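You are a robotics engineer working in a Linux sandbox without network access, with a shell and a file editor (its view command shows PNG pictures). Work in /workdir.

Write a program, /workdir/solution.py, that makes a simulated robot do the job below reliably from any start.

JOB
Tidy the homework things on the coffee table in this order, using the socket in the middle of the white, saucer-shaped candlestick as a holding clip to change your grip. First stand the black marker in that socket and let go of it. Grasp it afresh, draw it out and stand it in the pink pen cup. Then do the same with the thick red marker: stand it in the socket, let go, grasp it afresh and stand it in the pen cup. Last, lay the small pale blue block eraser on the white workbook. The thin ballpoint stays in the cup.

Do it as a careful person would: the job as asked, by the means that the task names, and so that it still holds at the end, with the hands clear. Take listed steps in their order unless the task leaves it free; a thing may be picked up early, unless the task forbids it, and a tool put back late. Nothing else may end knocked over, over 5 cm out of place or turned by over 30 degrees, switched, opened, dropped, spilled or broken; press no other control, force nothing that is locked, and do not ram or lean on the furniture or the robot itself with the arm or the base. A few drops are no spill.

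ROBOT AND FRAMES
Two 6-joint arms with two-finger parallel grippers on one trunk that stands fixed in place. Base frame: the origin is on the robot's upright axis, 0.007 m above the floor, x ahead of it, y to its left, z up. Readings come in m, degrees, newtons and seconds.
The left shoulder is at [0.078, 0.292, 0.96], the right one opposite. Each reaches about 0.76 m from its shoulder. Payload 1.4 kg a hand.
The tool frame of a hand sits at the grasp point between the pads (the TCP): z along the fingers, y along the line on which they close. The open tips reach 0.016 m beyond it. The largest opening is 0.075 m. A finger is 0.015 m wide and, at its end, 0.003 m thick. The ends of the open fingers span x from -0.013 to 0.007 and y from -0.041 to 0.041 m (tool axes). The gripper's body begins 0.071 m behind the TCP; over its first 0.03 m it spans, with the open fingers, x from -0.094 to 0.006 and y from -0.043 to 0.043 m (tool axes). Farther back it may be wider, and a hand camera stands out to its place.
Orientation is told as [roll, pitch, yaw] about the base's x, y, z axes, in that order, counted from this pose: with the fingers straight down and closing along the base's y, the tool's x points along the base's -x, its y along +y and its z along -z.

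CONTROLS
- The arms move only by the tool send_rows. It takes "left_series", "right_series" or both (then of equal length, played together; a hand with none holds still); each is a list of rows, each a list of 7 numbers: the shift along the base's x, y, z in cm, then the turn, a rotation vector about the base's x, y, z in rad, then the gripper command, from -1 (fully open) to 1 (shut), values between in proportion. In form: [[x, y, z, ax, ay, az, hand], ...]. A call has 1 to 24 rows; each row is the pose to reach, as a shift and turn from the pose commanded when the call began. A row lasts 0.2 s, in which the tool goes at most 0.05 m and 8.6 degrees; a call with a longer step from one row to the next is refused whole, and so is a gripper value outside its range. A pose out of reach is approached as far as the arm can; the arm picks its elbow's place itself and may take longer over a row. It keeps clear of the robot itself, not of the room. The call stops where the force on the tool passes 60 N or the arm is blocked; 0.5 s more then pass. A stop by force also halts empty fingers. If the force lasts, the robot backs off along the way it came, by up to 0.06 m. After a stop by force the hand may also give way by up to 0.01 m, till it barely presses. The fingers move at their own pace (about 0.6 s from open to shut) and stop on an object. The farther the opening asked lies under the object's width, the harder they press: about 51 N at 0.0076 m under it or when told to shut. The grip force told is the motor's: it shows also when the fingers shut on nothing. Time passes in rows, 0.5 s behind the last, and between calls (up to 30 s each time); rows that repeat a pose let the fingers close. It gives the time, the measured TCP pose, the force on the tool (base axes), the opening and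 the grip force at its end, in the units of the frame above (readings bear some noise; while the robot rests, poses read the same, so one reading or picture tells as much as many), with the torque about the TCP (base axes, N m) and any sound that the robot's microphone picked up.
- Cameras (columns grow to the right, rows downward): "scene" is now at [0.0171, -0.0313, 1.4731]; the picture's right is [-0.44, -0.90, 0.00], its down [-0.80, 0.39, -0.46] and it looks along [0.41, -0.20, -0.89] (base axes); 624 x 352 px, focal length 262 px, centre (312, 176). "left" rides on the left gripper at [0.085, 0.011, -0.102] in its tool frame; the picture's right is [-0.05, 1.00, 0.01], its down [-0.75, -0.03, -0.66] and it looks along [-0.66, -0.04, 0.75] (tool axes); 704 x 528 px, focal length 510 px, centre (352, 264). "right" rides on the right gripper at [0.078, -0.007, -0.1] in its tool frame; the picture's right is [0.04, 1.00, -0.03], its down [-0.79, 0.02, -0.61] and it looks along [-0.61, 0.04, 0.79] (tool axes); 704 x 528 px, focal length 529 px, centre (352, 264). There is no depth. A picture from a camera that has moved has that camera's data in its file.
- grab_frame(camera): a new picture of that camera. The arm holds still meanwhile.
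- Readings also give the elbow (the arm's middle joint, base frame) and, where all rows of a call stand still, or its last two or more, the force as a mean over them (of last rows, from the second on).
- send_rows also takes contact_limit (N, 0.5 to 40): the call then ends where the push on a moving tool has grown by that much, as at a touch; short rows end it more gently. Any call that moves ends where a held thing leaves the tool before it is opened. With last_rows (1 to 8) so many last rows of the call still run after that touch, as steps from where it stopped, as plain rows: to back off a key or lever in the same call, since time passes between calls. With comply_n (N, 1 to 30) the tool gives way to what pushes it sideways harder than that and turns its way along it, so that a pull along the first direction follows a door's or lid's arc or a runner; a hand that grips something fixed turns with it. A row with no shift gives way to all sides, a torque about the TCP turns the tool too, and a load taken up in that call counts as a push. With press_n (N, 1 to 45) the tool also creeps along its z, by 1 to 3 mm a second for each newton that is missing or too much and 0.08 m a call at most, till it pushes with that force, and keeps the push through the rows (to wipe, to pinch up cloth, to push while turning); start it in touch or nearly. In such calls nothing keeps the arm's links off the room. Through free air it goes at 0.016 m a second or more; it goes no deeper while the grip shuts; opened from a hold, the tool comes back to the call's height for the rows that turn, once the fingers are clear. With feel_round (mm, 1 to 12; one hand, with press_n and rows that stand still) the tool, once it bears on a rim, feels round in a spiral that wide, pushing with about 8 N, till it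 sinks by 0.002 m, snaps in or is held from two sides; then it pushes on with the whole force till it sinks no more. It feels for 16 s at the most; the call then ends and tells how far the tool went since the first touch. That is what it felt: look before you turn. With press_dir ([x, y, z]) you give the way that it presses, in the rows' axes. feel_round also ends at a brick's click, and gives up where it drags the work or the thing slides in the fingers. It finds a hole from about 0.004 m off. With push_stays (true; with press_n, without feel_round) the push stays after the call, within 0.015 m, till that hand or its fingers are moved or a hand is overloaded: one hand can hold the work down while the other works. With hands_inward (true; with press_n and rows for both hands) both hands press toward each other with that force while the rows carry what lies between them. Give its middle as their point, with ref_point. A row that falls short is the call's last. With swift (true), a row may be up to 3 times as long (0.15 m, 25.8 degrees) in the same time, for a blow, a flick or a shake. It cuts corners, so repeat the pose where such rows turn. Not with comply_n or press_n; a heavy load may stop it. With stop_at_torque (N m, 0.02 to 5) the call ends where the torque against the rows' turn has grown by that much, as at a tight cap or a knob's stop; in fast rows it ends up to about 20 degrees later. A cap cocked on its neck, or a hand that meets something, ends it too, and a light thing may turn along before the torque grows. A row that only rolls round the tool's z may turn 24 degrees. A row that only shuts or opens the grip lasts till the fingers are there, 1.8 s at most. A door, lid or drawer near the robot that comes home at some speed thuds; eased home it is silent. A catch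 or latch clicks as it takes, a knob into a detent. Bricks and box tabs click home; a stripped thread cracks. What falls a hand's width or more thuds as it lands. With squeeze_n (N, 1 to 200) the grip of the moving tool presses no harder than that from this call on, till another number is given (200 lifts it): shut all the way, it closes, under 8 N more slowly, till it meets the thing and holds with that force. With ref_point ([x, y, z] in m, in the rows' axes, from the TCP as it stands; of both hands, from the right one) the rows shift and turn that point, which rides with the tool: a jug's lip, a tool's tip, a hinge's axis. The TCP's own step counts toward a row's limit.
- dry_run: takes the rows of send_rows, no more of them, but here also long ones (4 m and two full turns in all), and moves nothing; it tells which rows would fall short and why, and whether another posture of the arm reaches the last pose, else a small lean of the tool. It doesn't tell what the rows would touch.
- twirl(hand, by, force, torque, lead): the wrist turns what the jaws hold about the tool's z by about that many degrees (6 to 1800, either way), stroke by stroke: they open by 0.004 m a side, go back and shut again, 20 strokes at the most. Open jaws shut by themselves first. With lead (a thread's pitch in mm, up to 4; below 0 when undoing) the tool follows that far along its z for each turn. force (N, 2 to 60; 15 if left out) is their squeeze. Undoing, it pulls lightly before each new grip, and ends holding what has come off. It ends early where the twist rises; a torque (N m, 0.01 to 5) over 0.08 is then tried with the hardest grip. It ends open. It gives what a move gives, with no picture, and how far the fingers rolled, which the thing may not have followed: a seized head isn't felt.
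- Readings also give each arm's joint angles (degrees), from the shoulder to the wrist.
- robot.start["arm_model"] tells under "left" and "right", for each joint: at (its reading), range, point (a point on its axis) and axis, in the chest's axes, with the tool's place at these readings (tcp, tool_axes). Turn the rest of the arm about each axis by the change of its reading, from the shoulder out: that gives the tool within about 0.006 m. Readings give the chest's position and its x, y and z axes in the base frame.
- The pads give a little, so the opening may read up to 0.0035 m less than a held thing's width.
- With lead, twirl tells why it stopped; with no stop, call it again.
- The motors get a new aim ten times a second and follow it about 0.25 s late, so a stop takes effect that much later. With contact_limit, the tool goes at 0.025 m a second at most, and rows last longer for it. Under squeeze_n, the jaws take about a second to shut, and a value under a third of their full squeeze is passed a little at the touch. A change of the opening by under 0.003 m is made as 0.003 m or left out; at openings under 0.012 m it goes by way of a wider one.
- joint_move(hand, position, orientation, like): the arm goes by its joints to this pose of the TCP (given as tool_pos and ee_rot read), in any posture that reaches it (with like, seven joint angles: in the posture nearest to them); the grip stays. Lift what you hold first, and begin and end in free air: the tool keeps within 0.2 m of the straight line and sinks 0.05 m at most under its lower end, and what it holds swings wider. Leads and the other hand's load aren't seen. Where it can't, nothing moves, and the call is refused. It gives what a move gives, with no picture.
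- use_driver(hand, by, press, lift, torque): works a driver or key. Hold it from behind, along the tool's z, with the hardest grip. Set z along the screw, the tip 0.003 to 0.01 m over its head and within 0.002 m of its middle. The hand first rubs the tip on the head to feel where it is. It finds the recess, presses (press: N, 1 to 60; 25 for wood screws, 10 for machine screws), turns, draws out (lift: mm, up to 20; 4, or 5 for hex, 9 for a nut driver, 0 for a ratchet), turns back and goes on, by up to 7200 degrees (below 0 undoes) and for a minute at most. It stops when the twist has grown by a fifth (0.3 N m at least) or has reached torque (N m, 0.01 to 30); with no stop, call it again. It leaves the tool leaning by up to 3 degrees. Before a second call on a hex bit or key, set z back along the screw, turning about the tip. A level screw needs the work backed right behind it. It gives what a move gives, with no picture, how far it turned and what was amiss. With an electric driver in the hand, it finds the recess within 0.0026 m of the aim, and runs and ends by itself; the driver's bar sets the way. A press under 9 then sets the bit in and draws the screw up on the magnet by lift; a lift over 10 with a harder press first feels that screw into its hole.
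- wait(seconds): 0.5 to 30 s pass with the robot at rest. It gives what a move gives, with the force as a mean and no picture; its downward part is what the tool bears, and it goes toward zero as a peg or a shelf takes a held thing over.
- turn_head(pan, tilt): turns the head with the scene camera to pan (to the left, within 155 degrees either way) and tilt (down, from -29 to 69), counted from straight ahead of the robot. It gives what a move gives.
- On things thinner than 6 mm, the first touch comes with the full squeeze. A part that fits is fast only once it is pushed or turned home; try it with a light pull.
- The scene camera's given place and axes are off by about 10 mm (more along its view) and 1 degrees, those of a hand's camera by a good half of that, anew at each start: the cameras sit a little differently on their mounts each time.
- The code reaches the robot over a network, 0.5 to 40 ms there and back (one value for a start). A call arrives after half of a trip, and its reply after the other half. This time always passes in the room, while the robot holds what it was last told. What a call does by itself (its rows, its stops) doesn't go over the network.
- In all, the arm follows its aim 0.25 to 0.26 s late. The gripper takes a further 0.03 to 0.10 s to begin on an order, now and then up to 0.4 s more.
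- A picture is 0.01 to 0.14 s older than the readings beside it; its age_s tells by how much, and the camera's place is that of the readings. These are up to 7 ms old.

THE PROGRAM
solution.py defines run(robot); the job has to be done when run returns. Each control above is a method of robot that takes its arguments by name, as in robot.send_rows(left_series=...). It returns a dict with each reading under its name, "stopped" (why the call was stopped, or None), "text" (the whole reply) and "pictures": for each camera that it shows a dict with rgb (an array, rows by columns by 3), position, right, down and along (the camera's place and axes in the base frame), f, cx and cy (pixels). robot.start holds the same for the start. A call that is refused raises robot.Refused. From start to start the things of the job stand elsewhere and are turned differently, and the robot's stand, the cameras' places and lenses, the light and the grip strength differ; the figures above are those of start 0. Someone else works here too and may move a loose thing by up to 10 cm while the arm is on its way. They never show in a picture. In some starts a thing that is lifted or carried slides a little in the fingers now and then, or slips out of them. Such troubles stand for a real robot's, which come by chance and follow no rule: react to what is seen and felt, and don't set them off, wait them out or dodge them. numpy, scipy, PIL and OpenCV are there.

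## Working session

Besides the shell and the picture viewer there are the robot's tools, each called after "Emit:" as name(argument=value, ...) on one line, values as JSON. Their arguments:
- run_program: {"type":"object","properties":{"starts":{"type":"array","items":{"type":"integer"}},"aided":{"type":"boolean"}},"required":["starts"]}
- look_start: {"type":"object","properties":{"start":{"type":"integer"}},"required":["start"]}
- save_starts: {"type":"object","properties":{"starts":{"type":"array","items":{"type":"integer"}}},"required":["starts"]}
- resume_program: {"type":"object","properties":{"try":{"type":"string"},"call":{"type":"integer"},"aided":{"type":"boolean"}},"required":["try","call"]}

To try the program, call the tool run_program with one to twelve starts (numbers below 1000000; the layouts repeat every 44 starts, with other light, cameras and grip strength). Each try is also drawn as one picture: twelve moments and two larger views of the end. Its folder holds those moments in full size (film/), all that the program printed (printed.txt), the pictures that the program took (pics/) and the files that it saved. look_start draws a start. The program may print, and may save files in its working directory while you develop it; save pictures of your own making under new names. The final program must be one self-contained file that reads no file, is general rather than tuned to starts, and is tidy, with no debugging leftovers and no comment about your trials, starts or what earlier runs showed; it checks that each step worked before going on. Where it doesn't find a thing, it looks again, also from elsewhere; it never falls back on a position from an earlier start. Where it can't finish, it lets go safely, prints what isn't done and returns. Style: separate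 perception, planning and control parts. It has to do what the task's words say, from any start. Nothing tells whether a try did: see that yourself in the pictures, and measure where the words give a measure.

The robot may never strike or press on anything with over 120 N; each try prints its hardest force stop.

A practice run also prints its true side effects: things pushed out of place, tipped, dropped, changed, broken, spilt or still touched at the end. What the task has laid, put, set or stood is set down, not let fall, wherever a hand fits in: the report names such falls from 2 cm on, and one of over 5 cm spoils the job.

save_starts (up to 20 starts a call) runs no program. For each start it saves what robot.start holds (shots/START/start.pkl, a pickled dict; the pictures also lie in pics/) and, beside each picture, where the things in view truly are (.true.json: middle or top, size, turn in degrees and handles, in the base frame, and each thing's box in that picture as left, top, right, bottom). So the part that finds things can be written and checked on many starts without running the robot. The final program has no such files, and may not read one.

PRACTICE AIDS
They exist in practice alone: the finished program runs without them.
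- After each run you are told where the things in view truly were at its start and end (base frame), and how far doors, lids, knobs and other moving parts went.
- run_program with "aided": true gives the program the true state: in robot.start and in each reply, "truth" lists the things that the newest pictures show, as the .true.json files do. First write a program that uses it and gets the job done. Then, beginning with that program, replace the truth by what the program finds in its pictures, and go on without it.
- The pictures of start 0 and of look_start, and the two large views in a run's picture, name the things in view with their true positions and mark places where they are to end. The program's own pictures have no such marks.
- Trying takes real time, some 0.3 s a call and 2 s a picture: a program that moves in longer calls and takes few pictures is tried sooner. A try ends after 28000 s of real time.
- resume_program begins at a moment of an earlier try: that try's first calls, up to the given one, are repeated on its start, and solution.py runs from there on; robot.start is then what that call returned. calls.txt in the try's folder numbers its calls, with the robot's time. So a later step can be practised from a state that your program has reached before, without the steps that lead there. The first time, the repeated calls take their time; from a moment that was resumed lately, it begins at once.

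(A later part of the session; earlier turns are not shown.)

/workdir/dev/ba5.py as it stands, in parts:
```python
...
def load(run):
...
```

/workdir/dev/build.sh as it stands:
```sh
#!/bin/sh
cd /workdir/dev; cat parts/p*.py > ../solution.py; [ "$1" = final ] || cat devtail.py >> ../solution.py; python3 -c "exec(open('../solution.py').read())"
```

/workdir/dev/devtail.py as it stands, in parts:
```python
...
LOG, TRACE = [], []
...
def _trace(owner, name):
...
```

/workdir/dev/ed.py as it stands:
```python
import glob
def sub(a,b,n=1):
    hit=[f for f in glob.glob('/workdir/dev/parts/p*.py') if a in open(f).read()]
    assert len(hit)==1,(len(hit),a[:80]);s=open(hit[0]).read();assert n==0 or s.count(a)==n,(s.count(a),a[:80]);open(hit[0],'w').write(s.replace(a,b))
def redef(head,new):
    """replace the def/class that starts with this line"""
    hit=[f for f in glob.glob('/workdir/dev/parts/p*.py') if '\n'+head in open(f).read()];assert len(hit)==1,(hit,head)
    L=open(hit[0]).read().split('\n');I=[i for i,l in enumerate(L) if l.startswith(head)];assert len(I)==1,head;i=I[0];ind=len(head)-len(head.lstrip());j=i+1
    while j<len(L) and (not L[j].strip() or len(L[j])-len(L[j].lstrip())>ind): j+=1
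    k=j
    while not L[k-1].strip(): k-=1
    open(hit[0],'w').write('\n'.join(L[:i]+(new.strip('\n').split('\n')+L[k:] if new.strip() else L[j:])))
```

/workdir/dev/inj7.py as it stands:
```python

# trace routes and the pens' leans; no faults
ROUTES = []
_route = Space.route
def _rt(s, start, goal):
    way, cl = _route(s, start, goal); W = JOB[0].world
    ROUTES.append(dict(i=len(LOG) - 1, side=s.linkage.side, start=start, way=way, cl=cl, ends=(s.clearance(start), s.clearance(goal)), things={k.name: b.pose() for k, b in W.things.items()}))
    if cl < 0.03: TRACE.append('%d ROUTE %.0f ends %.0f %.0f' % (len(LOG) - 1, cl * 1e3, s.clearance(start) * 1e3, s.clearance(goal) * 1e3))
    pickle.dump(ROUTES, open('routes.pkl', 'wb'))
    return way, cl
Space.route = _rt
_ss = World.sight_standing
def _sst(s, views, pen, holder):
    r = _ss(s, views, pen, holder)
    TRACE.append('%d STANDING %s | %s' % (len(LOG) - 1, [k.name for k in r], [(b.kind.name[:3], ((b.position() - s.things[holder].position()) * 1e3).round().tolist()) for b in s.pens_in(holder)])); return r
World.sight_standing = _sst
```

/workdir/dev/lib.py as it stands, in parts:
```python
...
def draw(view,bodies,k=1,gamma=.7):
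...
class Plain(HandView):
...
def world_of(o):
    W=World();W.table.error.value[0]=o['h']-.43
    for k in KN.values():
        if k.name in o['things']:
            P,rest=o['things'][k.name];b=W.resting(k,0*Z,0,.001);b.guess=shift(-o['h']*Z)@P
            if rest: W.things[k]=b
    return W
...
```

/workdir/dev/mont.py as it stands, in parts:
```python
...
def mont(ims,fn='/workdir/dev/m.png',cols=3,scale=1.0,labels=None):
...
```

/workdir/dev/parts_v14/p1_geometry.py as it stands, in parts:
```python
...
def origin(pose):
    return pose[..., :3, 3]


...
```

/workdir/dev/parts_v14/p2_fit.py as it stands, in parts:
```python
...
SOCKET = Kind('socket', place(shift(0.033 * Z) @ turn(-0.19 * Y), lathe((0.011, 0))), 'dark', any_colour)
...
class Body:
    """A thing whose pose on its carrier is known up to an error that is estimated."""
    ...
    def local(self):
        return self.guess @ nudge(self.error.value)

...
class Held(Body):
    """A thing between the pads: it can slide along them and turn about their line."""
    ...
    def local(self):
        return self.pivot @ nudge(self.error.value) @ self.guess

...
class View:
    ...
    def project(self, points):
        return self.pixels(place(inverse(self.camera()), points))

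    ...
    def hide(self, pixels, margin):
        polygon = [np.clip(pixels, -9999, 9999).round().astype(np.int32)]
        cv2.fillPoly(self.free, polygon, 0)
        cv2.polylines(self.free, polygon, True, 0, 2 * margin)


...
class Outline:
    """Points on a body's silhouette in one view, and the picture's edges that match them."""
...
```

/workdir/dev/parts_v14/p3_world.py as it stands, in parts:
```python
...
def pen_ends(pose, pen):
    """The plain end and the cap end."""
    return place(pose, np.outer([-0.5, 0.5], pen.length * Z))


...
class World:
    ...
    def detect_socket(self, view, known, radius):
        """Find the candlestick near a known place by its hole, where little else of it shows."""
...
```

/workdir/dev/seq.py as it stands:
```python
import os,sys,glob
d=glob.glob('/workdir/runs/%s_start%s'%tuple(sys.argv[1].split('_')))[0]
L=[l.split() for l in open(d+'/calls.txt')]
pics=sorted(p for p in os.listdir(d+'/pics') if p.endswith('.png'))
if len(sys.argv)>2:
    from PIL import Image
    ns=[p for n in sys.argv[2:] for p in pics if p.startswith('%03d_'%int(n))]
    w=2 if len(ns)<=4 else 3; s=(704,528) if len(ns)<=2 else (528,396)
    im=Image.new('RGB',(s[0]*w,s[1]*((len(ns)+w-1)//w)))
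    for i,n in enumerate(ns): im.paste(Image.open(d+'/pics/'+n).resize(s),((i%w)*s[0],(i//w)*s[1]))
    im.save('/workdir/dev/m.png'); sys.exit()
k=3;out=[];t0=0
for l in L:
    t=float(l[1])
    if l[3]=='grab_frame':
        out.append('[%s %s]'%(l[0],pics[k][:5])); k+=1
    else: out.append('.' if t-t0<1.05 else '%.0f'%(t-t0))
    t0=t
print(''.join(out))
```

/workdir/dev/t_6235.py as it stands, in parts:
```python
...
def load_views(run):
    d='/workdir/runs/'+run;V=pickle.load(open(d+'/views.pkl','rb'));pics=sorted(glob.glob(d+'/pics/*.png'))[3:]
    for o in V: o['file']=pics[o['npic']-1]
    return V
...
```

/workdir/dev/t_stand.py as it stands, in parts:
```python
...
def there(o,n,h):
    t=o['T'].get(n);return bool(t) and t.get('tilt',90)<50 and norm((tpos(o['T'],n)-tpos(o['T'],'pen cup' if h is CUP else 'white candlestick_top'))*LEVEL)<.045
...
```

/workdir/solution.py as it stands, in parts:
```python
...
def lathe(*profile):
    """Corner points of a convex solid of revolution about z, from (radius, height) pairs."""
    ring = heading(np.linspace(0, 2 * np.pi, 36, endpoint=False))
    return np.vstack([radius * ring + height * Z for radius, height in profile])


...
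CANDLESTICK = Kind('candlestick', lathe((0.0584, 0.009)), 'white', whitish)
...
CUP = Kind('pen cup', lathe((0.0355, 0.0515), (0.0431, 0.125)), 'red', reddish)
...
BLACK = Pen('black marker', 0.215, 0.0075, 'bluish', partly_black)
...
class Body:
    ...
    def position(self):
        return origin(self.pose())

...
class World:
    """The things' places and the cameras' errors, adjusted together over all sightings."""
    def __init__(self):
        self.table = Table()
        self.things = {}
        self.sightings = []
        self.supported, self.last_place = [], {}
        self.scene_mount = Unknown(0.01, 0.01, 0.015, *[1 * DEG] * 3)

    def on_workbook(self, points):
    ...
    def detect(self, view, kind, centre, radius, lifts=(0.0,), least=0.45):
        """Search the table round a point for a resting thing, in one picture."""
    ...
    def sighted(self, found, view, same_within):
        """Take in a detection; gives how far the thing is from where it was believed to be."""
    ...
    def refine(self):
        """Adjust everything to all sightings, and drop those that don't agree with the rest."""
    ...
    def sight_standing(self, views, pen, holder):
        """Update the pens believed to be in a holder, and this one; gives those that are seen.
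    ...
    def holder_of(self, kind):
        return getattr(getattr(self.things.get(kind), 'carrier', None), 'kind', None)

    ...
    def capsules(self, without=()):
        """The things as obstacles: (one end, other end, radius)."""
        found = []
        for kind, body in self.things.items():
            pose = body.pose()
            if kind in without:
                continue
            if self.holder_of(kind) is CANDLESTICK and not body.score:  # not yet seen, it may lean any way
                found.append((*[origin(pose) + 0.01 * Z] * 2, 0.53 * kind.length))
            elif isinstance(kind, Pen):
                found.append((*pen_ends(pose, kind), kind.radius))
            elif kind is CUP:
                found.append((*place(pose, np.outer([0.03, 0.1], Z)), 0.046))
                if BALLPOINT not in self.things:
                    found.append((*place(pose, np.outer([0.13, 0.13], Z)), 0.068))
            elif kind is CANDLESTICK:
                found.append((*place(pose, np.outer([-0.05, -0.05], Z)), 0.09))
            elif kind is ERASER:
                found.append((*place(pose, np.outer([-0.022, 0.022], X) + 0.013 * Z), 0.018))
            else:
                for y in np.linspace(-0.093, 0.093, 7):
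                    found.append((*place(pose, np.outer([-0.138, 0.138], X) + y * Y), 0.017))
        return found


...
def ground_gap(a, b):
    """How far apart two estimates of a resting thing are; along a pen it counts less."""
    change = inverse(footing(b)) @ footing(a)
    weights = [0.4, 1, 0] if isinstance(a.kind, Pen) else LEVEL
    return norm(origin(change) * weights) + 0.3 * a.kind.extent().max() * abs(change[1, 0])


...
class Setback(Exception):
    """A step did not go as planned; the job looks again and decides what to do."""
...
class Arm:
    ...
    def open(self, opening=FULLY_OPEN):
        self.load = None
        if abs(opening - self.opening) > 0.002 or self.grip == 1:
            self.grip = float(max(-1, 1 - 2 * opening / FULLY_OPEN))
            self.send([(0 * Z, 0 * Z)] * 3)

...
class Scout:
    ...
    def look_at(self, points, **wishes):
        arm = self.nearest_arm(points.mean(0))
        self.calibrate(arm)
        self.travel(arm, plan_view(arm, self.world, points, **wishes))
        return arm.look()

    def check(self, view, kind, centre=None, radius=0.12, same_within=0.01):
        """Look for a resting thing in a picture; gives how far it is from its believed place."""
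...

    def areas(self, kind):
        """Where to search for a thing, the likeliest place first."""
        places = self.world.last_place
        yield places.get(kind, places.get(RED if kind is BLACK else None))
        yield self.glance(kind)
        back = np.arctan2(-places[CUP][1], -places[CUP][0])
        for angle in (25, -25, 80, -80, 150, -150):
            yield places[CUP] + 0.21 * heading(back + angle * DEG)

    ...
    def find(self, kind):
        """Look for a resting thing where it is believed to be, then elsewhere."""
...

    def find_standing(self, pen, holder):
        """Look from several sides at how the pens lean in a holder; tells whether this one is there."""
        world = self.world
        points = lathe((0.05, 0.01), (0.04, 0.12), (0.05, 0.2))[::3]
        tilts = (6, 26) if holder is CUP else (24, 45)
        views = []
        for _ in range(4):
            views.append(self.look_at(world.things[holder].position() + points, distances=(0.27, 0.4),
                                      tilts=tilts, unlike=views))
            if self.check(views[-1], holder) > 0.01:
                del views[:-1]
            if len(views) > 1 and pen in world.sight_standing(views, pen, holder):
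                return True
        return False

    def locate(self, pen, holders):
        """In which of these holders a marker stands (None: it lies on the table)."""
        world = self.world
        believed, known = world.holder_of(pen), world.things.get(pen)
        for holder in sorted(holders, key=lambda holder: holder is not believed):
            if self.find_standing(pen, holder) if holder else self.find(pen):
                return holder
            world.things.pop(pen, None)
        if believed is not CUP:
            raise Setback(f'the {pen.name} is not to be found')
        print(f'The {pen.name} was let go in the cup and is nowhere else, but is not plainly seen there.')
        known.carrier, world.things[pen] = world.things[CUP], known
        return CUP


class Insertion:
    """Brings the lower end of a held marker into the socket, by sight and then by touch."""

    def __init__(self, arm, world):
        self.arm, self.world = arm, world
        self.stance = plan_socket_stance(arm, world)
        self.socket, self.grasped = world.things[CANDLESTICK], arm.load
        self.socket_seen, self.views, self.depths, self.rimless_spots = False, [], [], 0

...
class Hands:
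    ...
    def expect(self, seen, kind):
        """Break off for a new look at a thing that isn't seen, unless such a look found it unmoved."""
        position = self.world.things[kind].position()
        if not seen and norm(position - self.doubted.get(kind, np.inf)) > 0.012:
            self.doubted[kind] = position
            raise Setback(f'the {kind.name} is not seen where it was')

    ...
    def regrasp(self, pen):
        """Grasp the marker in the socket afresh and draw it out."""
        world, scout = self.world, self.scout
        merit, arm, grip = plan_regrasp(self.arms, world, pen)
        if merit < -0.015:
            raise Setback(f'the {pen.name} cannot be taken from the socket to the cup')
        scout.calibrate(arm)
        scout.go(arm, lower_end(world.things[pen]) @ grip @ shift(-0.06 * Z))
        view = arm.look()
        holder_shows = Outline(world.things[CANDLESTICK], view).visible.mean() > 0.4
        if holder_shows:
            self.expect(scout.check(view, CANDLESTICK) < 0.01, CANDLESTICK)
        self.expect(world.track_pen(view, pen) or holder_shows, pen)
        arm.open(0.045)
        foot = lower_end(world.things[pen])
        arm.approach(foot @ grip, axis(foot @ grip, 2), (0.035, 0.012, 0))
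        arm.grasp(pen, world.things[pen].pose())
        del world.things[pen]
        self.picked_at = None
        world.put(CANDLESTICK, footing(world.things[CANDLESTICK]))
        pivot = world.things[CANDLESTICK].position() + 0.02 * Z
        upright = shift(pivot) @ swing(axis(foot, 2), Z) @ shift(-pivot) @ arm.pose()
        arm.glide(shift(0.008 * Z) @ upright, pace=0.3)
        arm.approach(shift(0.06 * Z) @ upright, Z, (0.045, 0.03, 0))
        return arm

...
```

```bash
cd /workdir/dev && cat > e37.py <<'E'
from ed import *
sub('''    def areas(self, kind):
''','''    def in_place(self, view, kind):
        """Whether a picture shows a thing where it is believed to be; if not, that belief stays."""
        known = self.world.things[kind]
        found = self.world.detect(view, kind, known.position(), 0.03)
        if not found or ground_gap(found, known) > 0.008:
            return False
        self.world.sighted(found, view, same_within=np.inf)
        self.world.refine()
        return True

    def areas(self, kind):
''')
sub('self.expect(scout.check(view, CANDLESTICK) < 0.01, CANDLESTICK)','self.expect(scout.in_place(view, CANDLESTICK), CANDLESTICK)')
redef('    def find_standing(self, pen, holder):','''
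    def find_standing(self, pen, holder):
        """Look from several sides at how the pens lean in a holder; tells whether this one is there."""
        world = self.world
        points = lathe((0.05, 0.01), (0.04, 0.12), (0.05, 0.2))[::3]
        tilts = (6, 26) if holder is CUP else (24, 45)
        centre, views = world.things[holder].position(), []
        for _ in range(6):
            views.append(self.look_at(world.things[holder].position() + points, distances=(0.27, 0.4),
                                      tilts=tilts, unlike=views))
            if self.check(views[-1], holder, centre) > 0.01:
                del views[:-1]
            if len(views) > 1 and pen in world.sight_standing(views, pen, holder):
                return True
            if len(views) == 4:
                break
        return False
''')
redef('    def locate(self, pen, holders):','''
    def locate(self, pen, holders):
        """In which of these holders a marker stands (None: it lies on the table).

        Till it is seen elsewhere, the arms keep clear of the holder that it last stood in.
        """
        world = self.world
        believed, known = world.holder_of(pen), world.things.get(pen)
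        try:
            for holder in sorted(holders, key=lambda holder: holder is not believed):
                if self.find_standing(pen, holder) if holder else self.find(pen):
                    return holder
                world.things.pop(pen, None)
                world.shunned = believed
        finally:
            world.shunned = None
            if believed and pen not in world.things:
                known.carrier, world.things[pen] = world.things[believed], known
        if believed is not CUP:
            raise Setback(f'the {pen.name} is not to be found')
        print(f'The {pen.name} was let go in the cup and is nowhere else, but is not plainly seen there.')
        return CUP
''')
sub('''        self.supported, self.last_place = [], {}
''','''        self.supported, self.last_place = [], {}
        self.shunned = None  # a holder in which a marker may stand unseen
''')
sub('''        """The things as obstacles: (one end, other end, radius)."""
        found = []
''','''        """The things as obstacles: (one end, other end, radius)."""
        found = []
        if self.shunned:
            found.append((*[self.things[self.shunned].position() + 0.125 * Z] * 2, 0.53 * BLACK.length))
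''')
E
python3 e37.py && cat > inj8.py <<'E'

# fault: the black marker is not seen in the socket at first
_ds, _N = World.detect_standing, [0]
def _dst(s, views, pen, holder):
    if pen is BLACK and holder is CANDLESTICK and _N[0] < 3:
        _N[0] += 1; TRACE.append('INJECT unseen'); return None
    return _ds(s, views, pen, holder)
World.detect_standing = _dst
_trace(Scout, 'in_place')
E
./build.sh && cat inj6.py inj7.py inj8.py >> ../solution.py && python3 -c "exec(open('../solution.py').read())"
```

```text
(no output)
```

Emit:
run_program(starts=[6462,6374], aided=true)

```text
start 6462: the program ran to its end; ended at 1100 s after 596 calls; force stops 0; side effects: none; picture: runs/065_start6462/film.png
truly, at the start (base frame, m): marker middle [0.273, 0.122, 0.449], turned -85.0 degrees; white candlestick top [0.406, 0.411, 0.447], turned 5.0 degrees; marker middle [0.263, 0.19, 0.449], turned -85.0 degrees; eraser middle [0.301, 0.33, 0.454], turned 116.0 degrees; workbook middle [0.553, 0.031, 0.449], turned -76.0 degrees; enamel candlestick middle [0.418, 0.412, 0.459], turned 5.0 degrees; ballpoint pen middle [0.458, 0.255, 0.528], turned -86.0 degrees; pen cup middle [0.439, 0.253, 0.504], turned -85.0 degrees; coffee table middle [0.425, 0.272, 0.22], turned -87.0 degrees; glass middle [0.563, 0.669, 0.507], turned -85.0 degrees
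truly, at the end (base frame, m): marker middle [0.466, 0.249, 0.547], turned 174.0 degrees; white candlestick top [0.414, 0.409, 0.447], turned 4.0 degrees; marker middle [0.442, 0.27, 0.538], turned 22.0 degrees; eraser middle [0.536, 0.063, 0.468], turned 75.0 degrees; workbook middle [0.553, 0.032, 0.449], turned -76.0 degrees; enamel candlestick middle [0.427, 0.41, 0.459], turned 4.0 degrees; ballpoint pen middle [0.462, 0.259, 0.528], turned -89.0 degrees; glass middle [0.563, 0.669, 0.507], turned -85.0 degrees; pen cup middle [0.443, 0.257, 0.504], turned -87.0 degrees
Trying again: the red marker is not seen where it was.
Trying again: the eraser is not to be found.
Trying again: the eraser is not to be found.
Trying again: the eraser is not to be found.
Trying again: the eraser is not to be found.
Trying again: the eraser is not to be found.
Trying again: the eraser is not to be found.
Not done, as the eraser is not to be found: lay the eraser on the workbook; leave the markers standing in the cup.

start 6374: the program ran to its end; ended at 582 s after 349 calls; force stops 0; side effects: none; picture: runs/065_start6374/film.png
truly, at the start (base frame, m): marker middle [0.273, 0.122, 0.449], turned -85.0 degrees; white candlestick top [0.406, 0.411, 0.447], turned 5.0 degrees; marker middle [0.263, 0.19, 0.449], turned -85.0 degrees; eraser middle [0.301, 0.33, 0.454], turned 116.0 degrees; workbook middle [0.553, 0.031, 0.449], turned -76.0 degrees; enamel candlestick middle [0.418, 0.412, 0.459], turned 5.0 degrees; ballpoint pen middle [0.458, 0.255, 0.528], turned -86.0 degrees; pen cup middle [0.439, 0.253, 0.504], turned -85.0 degrees; coffee table middle [0.425, 0.272, 0.22], turned -87.0 degrees; glass middle [0.563, 0.669, 0.507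], turned -85.0 degrees
truly, at the end (base frame, m): marker middle [0.466, 0.246, 0.55], turned 55.0 degrees; white candlestick top [0.415, 0.409, 0.447], turned 4.0 degrees; marker middle [0.435, 0.282, 0.538], turned -152.0 degrees; eraser middle [0.535, 0.065, 0.468], turned 75.0 degrees; workbook middle [0.553, 0.031, 0.449], turned -76.0 degrees; enamel candlestick middle [0.427, 0.41, 0.459], turned 4.0 degrees; glass middle [0.563, 0.669, 0.507], turned -85.0 degrees; pen cup middle [0.439, 0.253, 0.504], turned -85.0 degrees
Trying again: the black marker is not to be found.
Trying again: the candlestick is not seen where it was.
Trying again: the red marker did not go down to the bottom of the cup.
```

```bash
cd /workdir/dev && cp final_v14.py ../solution.py; for r in 6462 6374; do grep "INJECT\|in_place\|!!\|locate\|see_on\|touch_down(left 0.045\|review" ../runs/065_start$r/trace.txt | sed 's/  */ /g; s/ marker//g' | cut -c1-70 | tr '\n' ';'; echo; done; python3 seq.py 065_6462 | tail -c 2300 | head -c 700
```

```text
 31 locate(black); 83 locate(black);INJECT unseen;INJECT unseen;INJECT unseen;130 locate(black);184 locate(black) -> candlestick;196 in_place(candlestick) -> True;214 touch_down(left 0.0450 [-0.02 0.05 -1. ]) -> -0.0001;237 locate(black) -> pen cup;241 advance_marker(red) !! the red is not seen where it was;241 locate(red);245 locate(red);299 locate(red) -> candlestick;316 in_place(candlestick) -> True;334 touch_down(left 0.0450 [ 0.02 -0.05 -1. ]) -> -0.0011;356 locate(red) -> pen cup;360 persist() !! the eraser is not to be found;391 advance_eraser() !! the eraser is not to be found;394 see_on_paper() -> False;425 advance_eraser() !! the eraser is not to be found;454 advance_eraser() !! the eraser is not to be found;481 advance_eraser()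 !! the eraser is not to be found;508 advance_eraser() !! the eraser is not to be found;533 advance_eraser() !! the eraser is not to be found;567 advance_eraser() !! the eraser is not to be found;
 29 locate(black); 82 advance_marker(black) !! the black is not to be found; 82 locate(black) !! the black is not to be found;INJECT unseen;INJECT unseen;INJECT unseen;105 locate(black) -> candlestick;117 in_place(candlestick) -> True;135 touch_down(left 0.0450 [-0.02 0.05 -1. ]) -> -0.0044;157 locate(black) -> pen cup;161 locate(red);210 advance_marker(red) !! the candlestick is not seen where it was;210 locate(red) -> candlestick;223 in_place(candlestick) -> False;223 locate(red) -> candlestick;235 in_place(candlestick) -> False;253 touch_down(left 0.0450 [ 0.02 -0.05 -1. ]) -> -0.0200;284 touch_down(left 0.0450 [ 0.02 -0.05 -1. ]) -> -0.0231;303 locate(red) -> pen cup;343 see_on_paper() -> True;345 review() -> True;
4512[5 006_s]5[7 009_l]62[10 013_l]4[12 016_l]63[15 020_l]5[17 023_l]61[20 027_l]5[22 030_l]4[24 032_l]7.[27 036_l]4[29 038_l]3[31 041_l]4[33 043_l]4[35 046_l]6[37 049_l]11111....[47 060_l]31264[53 068_l]2[55 070_l]2[57 073_l]3[59 075_l]31[62 079_l]41[65 082_l]411......1.....2235[85 105_l]4[87 108_l]6.[90 111_l]4[92 114_l]5[94 116_l]6[96 119_l]4[98 121_l]7[100 124_l]10[102 127_l]11111....[112 137_l]3126111........1225[132 160_l]3[134 162_l]7[136 165_l]11111.....[147 176_l]31262[153 183_l]2[155 185_l]2[157 188_l]2[159 190_l]31[162 193_l]41[165 196_l]511.......1.....2222[186 219_l]4[188 221_l]4[190 223_l]3[192 225_l]3[194 228_l]6[196 230_l]12213111123[208 243_l]2[210 245_l]2[212 247_l]211.....
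```

```bash
cd /workdir/dev && python3 seq.py 065_6462 | grep -o '\[39[0-9][^]]*\]\|\[40[0-9][^]]*\]' | tr '\n' ' '; python3 seq.py 065_6462 82 105 108 111 114 116 119 121 124
```

```text
[394 439_l] [396 441_l] [398 443_l] [400 445_l] [402 447_l] [404 450_l] [408 454_s] 
```

View /workdir/dev/m.png

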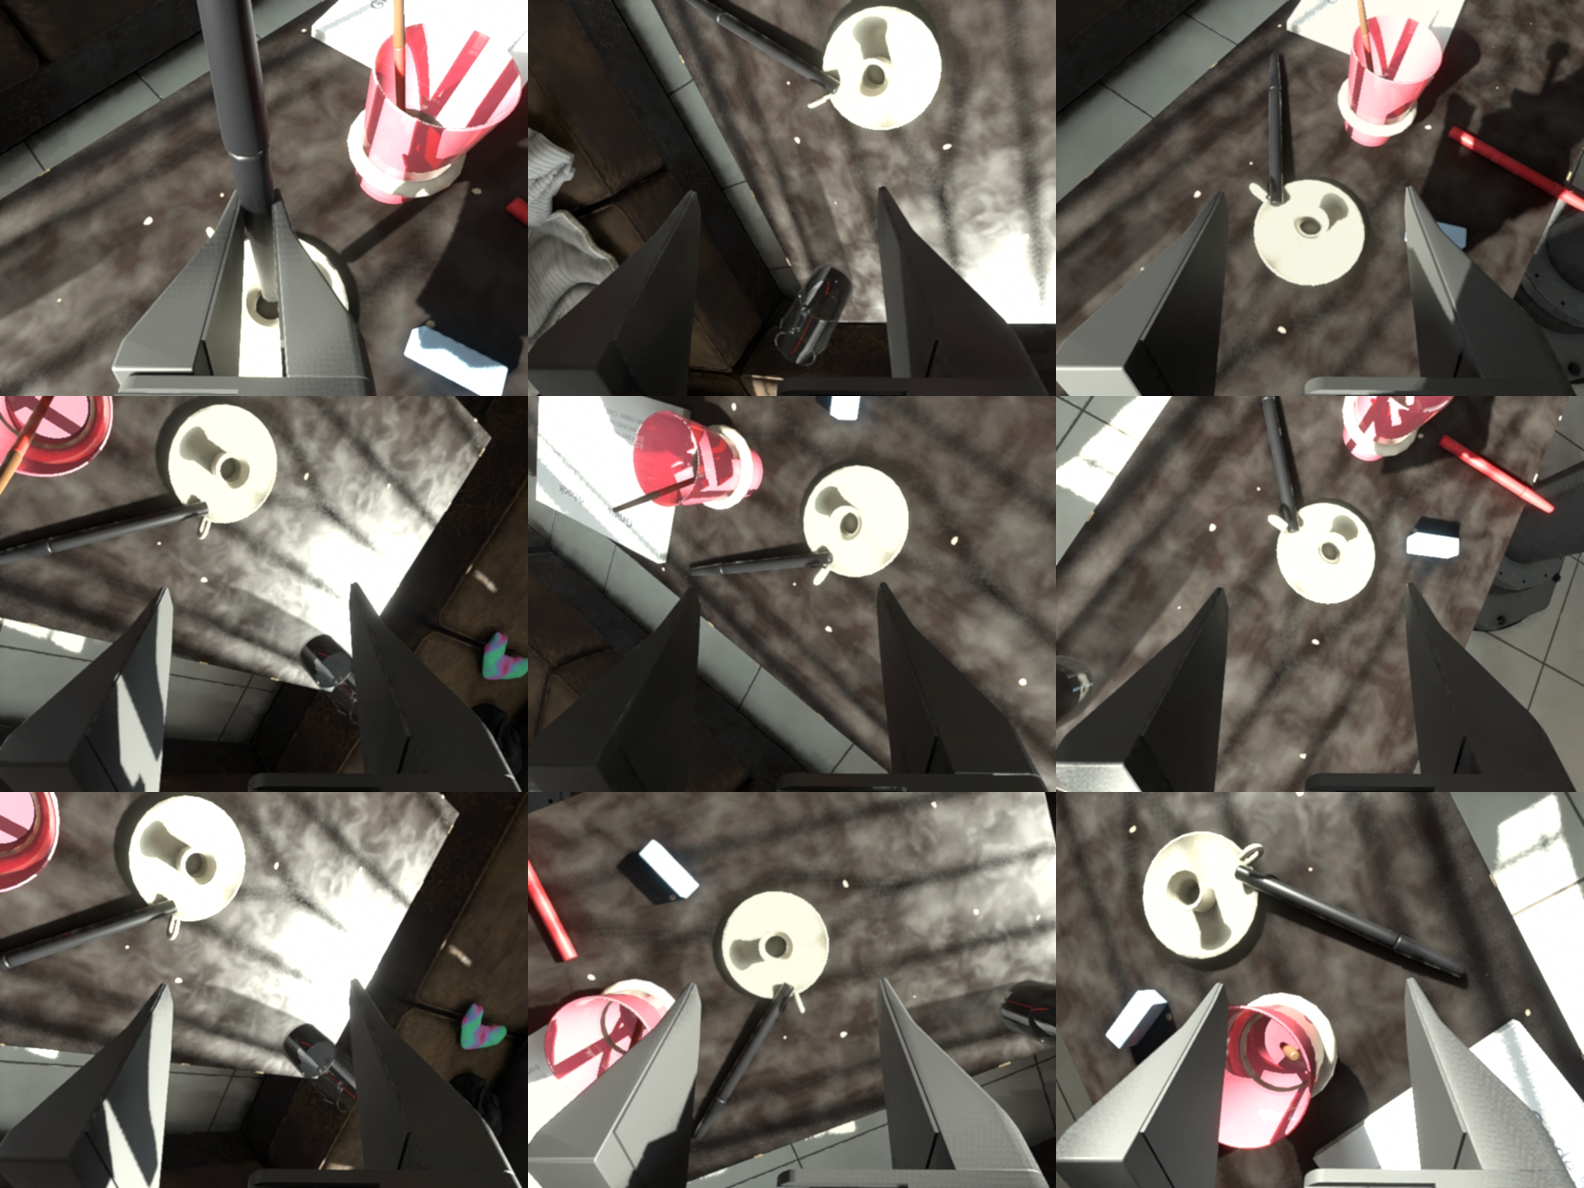

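```bash
cd /workdir/dev && awk '$1>=47 && $1<=85' ../runs/065_start6462/trace.txt | sed 's/  */ /g; s/ marker//g' | cut -c1-110; cat > t_log.py <<'E'
import pickle,sys,numpy as np
np.set_printoptions(precision=1,suppress=True,linewidth=200)
L=pickle.load(open('/workdir/runs/%s/log.pkl'%sys.argv[1],'rb'));s=sys.argv[2]
for i in range(int(sys.argv[3]),int(sys.argv[4])):
    n,k,r=L[i]
    if n!='send_rows': print(i,n);continue
    rows=np.array(k[s+'_series']);print(i,len(rows),rows[-1,:3]*10,'g%.1f'%rows[-1,6],np.array(r[s+'_tool_pos'])*1e3,r[s+'_ee_rot'],r[s+'_contact_force'],r[s+'_gripper_width'],[ (a,b) for a,b in r.items() if 'sound' in a or 'heard' in a])
E
python3 t_log.py 065_start6462 left 63 86
```

```text
 47 track_pen(black) -> True
 47 grasp(left black)
 50 deliver(left candlestick)
50 ROUTE 14 ends 14 66
 53 detect_socket(candlestick:0.00 0.0160) -> candlestick:0.00
 53 measure_held(black:0.00) -> black:0.46 well 1 end 0.66 slant 67->66 slide 1
 55 detect_socket(candlestick:0.00 0.0160) -> candlestick:0.00
 55 measure_held(black:0.00) -> black:0.49 well 1 end 0.65 slant 67->66 slide 1
 57 detect_socket(candlestick:0.00 0.0160) -> candlestick:0.00
 57 measure_held(black:0.00) -> black:0.47 well 1 end 0.65 slant 67->66 slide 1
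 59 detect_socket(candlestick:0.00 0.0080) -> candlestick:0.00
 59 measure_held(black:0.00) -> black:0.46 well 1 end 0.65 slant 67->66 slide 1
 62 detect_socket(candlestick:0.00 0.0030) -> candlestick:0.00
 62 measure_held(black:0.00) -> black:0.47 well 1 end 0.70 slant 67->66 slide 1
 65 detect_socket(candlestick:0.00 0.0030) -> candlestick:0.00
 65 measure_held(black:0.00) -> black:0.46 well 1 end 0.68 slant 67->66 slide 1
 67 touch_down(left 0.0120 [-0.09 0.05 -0.99]) -> inf
 74 touch_down(left 0.0220 [-0.09 0.05 -0.99]) -> -0.0029
 83 advance_marker(black) -> False
 83 locate(black)
 83 find_standing(black candlestick) -> False
 85 check(candlestick [0.4 0.42 0.44]) -> 0.0030
 85 detect(candlestick [0.4 0.42 0.44] 0.1200) -> candlestick:0.77
63 4 [-12.7   8.6 -13.8] g1.0 [399.5 420.8 618.3] [-6.4, 60.5, 137.9] [-0.8, -1.7, 3.0] 0.0126 []
64 3 [-0.8  1.5 -3.6] g1.0 [397.4 421.5 615.5] [-5.8, 60.9, 138.9] [0.2, -0.6, 3.1] 0.0126 []
65 grab_frame
66 3 [-1.   0.2 -2.4] g1.0 [397.5 423.6 613. ] [-7.4, 61.4, 137.3] [1.3, -0.5, 2.9] 0.0126 []
67 3 [ 1.1 -3.7 -7.5] g1.0 [397.4 421.3 607.8] [-8.2, 60.8, 136.4] [-0.1, 0.1, 0.8] 0.0126 []
68 3 [-2.   2.4 -2.1] g1.0 [395.2 421.6 605.1] [-7.2, 60.7, 137.4] [-0.1, -1.3, 2.4] 0.0126 []
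69 2 [ 0.4  0.6 -3. ] g1.0 [396.4 422.5 602.9] [-7.4, 60.7, 137.2] [0.0, 0.0, 2.1] 0.0126 []
70 2 [-0.2  0.2 -3. ] g1.0 [395.9 423.  599.2] [-7.2, 60.6, 137.3] [0.6, -0.4, 2.5] 0.0126 []
71 2 [-0.1  0.3 -3. ] g1.0 [395.7 422.2 596.1] [-7.0, 60.7, 137.5] [-0.6, -0.3, 2.7] 0.0126 []
72 2 [-0.1  0.5 -3. ] g1.0 [396.  423.5 593.1] [-7.1, 60.6, 137.3] [-0.5, -1.0, 1.7] 0.0126 []
73 2 [-0.4  0.2 -3. ] g1.0 [395.8 423.3 590.2] [-7.0, 60.6, 137.4] [0.3, -0.1, 5.1] 0.0126 []
74 2 [-0.4  0.4 -3. ] g1.0 [395.3 423.7 586.7] [-7.1, 60.6, 137.4] [0.8, -0.7, 2.3] 0.0126 []
75 3 [-0.4  0.6 -1.8] g1.0 [395.1 424.2 585.1] [-7.0, 60.5, 137.5] [-0.2, -1.7, 2.0] 0.0126 []
76 2 [-0.5  0.3 -4.8] g1.0 [394.2 423.6 579.5] [-6.7, 60.5, 137.7] [0.1, -1.9, 4.3] 0.0126 []
77 2 [-0.2  0.6 -3.1] g1.0 [394.6 424.3 577. ] [-7.0, 60.5, 137.5] [-0.5, -2.3, 4.5] 0.0126 []
78 2 [-0.4  0.4 -3. ] g1.0 [394.2 424.9 574.8] [-6.9, 60.5, 137.5] [-0.8, -1.4, 2.6] 0.0126 []
79 2 [-0.4  0.2 -3. ] g1.0 [393.5 425.5 572.1] [-6.9, 60.5, 137.5] [0.5, -1.7, 4.0] 0.0126 []
80 2 [-0.2  0.  -3. ] g1.0 [394.5 426.  572. ] [-7.4, 61.1, 136.9] [0.1, 0.0, 4.1] 0.0126 []
81 3 [0. 0. 0.] g-1.0 [392.4 424.  568.5] [-6.7, 60.9, 137.7] [0.0, 0.1, 2.5] 0.0751 []
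82 8 [-31.9  32.2  53.5] g-1.0 [358.2 454.  614.8] [-6.7, 59.8, 138.2] [1.3, 0.7, -2.4] 0.0751 []
83 11 [  2.1  -5.4 100.8] g-1.0 [360.  451.3 717.2] [-6.8, 59.8, 137.9] [-0.1, 0.5, -3.8] 0.0751 []
84 19 [ 12.7 -13.2   9.7] g-1.0 [370.  436.1 725. ] [-26.6, 0.5, 66.4] [0.3, -0.5, -2.9] 0.0751 []
85 grab_frame
```

```bash
cd /workdir/dev && grep -n 'SOCKET\b.*=\|SOCKET_TOP.*=\|^CANDLESTICK\|^BLACK\|^RED' -A2 parts/p1* parts/p2_* | cut -c1-170 | cut -d: -f2- | head -30; cat > t_6462.py <<'E'
from t_6235 import *
ref=load_views('065_start6462');V=[o for o in ref if o['i'] in(59,62,65,159,162,165)];ims=[]
for o in V:
    v=Plain(o);W=world_of(o);H=Held(BLACK,o['load'][1]);v.hide(Outline(H,v).pixels,margin=3)
    f=W.detect_socket(v,W.things[CANDLESTICK],.008);end=pen_ends(o['tool']@H.local(),BLACK);end=end[end[:,2].argmin()]
    print(o['i'],(f.position()-W.things[CANDLESTICK].position())*1e3,'end-socket',(end-f.position())*1e3,'cam',(origin(o['cam'])-f.position())*1e3,o['h'],f.position()*1e3)
    im=draw(v,[f,Body(SOCKET,f,np.eye(4),np.zeros(6)),H]);c=v.project(end[None])[0].astype(int)
    ims.append(cv2.resize(im[c[1]-60:c[1]+70,c[0]-70:c[0]+70],None,fx=3,fy=3,interpolation=cv2.INTER_CUBIC))
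mont(ims,cols=3,labels=[str(o['i']) for o in V])
E
python3 t_6462.py
```

```text
83:CANDLESTICK = Kind('candlestick', lathe((0.0584, 0.009)), 'white', whitish)
84:SOCKET = Kind('socket', place(shift(0.033 * Z) @ turn(-0.19 * Y), lathe((0.011, 0))), 'dark', any_colour)
parts/p2_fit.py-85-CUP = Kind('pen cup', lathe((0.0355, 0.0515), (0.0431, 0.125)), 'red', reddish)
parts/p2_fit.py-86-WORKBOOK = Kind('workbook', block(0.297, 0.21, 0.014), 'white', whitish, (0.01, 0.01, 0.01), 1.5)
--
88:BLACK = Pen('black marker', 0.215, 0.0075, 'bluish', partly_black)
89:RED = Pen('red marker', 0.185, 0.0075, 'red', red_not_black)
 any_colour(r, g, b).any(-1))
parts/p2_fit.py-91-
92:SOCKET_FLOOR, SOCKET_TOP = 0.005, 0.035
parts/p2_fit.py-93-CUP_FLOOR, CUP_TOP, CUP_FLOOR_RADIUS, CUP_TOP_RADIUS = 0.004, 0.125, 0.0215, 0.040
parts/p2_fit.py-94-
59 [-1.9  1.4  0. ] end-socket [ 13.  -6. 104.] cam [-34.9  15.6 353. ] 0.4414093966305899 [396.5 418.5 441. ]
62 [-3.1  1.5  0. ] end-socket [15.5 -7.  70.3] cam [-32.2  12.6 319.5] 0.4414093966305899 [395.3 418.6 441. ]
65 [-3.7  1.7  0. ] end-socket [ 3.  -3.7 50.9] cam [-41.   19.4 300.5] 0.4414093966305899 [394.7 418.8 441. ]
159 [-1.1  2.7  0. ] end-socket [  3.6  -0.2 107.8] cam [-53.5  33.2 370.8] 0.44073367458117607 [400.3 419.  439.9]
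162 [-3.1  2.9  0. ] end-socket [ 8.3 -5.7 68.9] cam [-45.5  25.6 333.4] 0.44073367458117607 [398.4 419.2 439.9]
165 [-2.2  3.3  0. ] end-socket [ 1.5  0.7 50.3] cam [-54.9  34.2 313.6] 0.44073367458117607 [399.2 419.6 439.9]
```

View /workdir/dev/m.png

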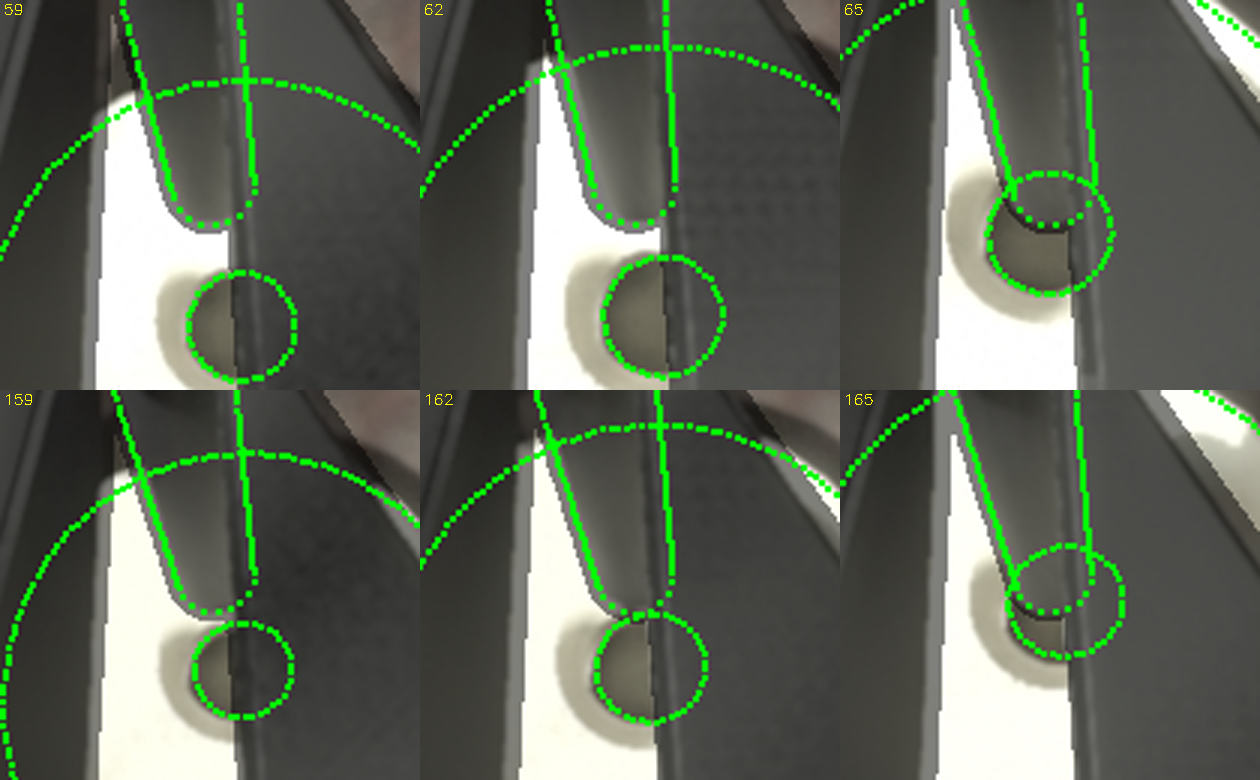

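```bash
cd /workdir/dev && ls; wc -l parts/*; md5sum ../solution.py final_v14.py; ls /workdir | head -50
```

```text
ba
ba.py
ba2.py
ba3.py
ba4.py
ba5.py
ba6.py
ba7.py
base.py
blk.py
box2.py
boxpose.py
build.sh
cols.pkl
data
devtail.py
dump.py
e1.py
e10.py
e11.py
e12.py
e13.py
e14.py
e15.py
e16.py
e17.py
e18.py
e19.py
e2.py
e20.py
e21.py
e22.py
e23.py
e24.py
e25.py
e26.py
e27.py
e28.py
e29.py
e3.py
e30.py
e31.py
e32.py
e33.py
e34.py
e35.py
e36.py
e37.py
e4.py
e5.py
e6.py
e7.py
e8.py
e9.py
ed.py
eo.log
eo0.pkl
eo1.pkl
ev.py
feas.py
fin.py
final_v10.py
final_v11.py
final_v12.py
final_v13.py
final_v14.py
fr.py
fz.py
hv.py
inj1.py
inj2.py
inj3.py
inj4.py
inj5.py
inj6.py
inj7.py
inj8.py
ins.py
kin.py
lay.png
lib.py
lint.py
m.png
m0.png
m1.png
m2.png
mk_sq.py
mont.py
moves.py
o0
o1
o1.txt
ov.py
parts
parts_old
parts_v10
parts_v11
parts_v12
parts_v13
parts_v14
parts_v2
parts_v3
parts_v4
parts_v5
parts_v6
parts_v7
parts_v8
parts_v9
pens6381.pkl
plot.py
pr1.py
pr2.py
pr3.py
probe.pkl
probe_tail.py
prof.py
qs.py
reach.py
replay.py
routes_parts.pkl
routes_parts_v13.pkl
s1.py
s2.py
s3.py
s4.py
s5.py
s6.py
sb.py
seq.py
sheet.py
short.py
shp.py
sim_all.py
sim_e.py
sim_r.py
st.py
steps.py
t13.py
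t_6235.py
t_6235b.py
t_6235c.py
t_6381.py
t_6462.py
t_balls.py
t_cal.py
t_dev.py
t_drift.py
t_e2.py
t_e3.py
t_eo.py
t_eo2.py
t_eo3.py
t_eo4.py
t_er.py
t_err.py
t_ew.py
t_held.py
t_hole.py
t_jump.py
t_l2.py
t_l3.py
t_l4.py
t_lag.py
t_lag2.py
t_land.py
t_lie.py
t_log.py
t_mh.py
t_mh2.py
t_mh3.py
t_noise.py
t_pen.py
t_plan.py
t_post.py
t_post2.py
t_prof.py
t_prof2.py
t_re.py
t_rev.py
t_rise.py
t_sc.py
t_scene.py
t_seq.py
t_shape.py
t_slip.py
t_sock.py
t_stand.py
t_thud.py
t_tr.py
t_ver.py
t_wb.py
t_wb0.py
t_wb2.py
t_wb3.py
t_wb4.py
t_wb5.py
t_wb6.py
t_wb7.py
t_wb8.py
t_x.py
tab.py
take.py
tp.py
tp0.txt
tp0n.txt
tp1.txt
tp1n.txt
tr.sh
tr2.sh
truth.py
v.py
v0.pkl
v_0.pkl
v_16.pkl
v_2.pkl
v_23.pkl
ver.log
ver.pkl
w.py
w_0.pkl
w_16.pkl
w_2.pkl
w_23.pkl
z.py
   211 parts/p1_geometry.py
   540 parts/p2_fit.py
   132 parts/p2b_pens.py
   263 parts/p3_world.py
   428 parts/p4_plan.py
   204 parts/p5_control.py
   620 parts/p6_job.py
  2398 total
f20e6c35946864092fe977f507041901  ../solution.py
f20e6c35946864092fe977f507041901  final_v14.py
dev
pics
runs
shots
solution.py
start0
```

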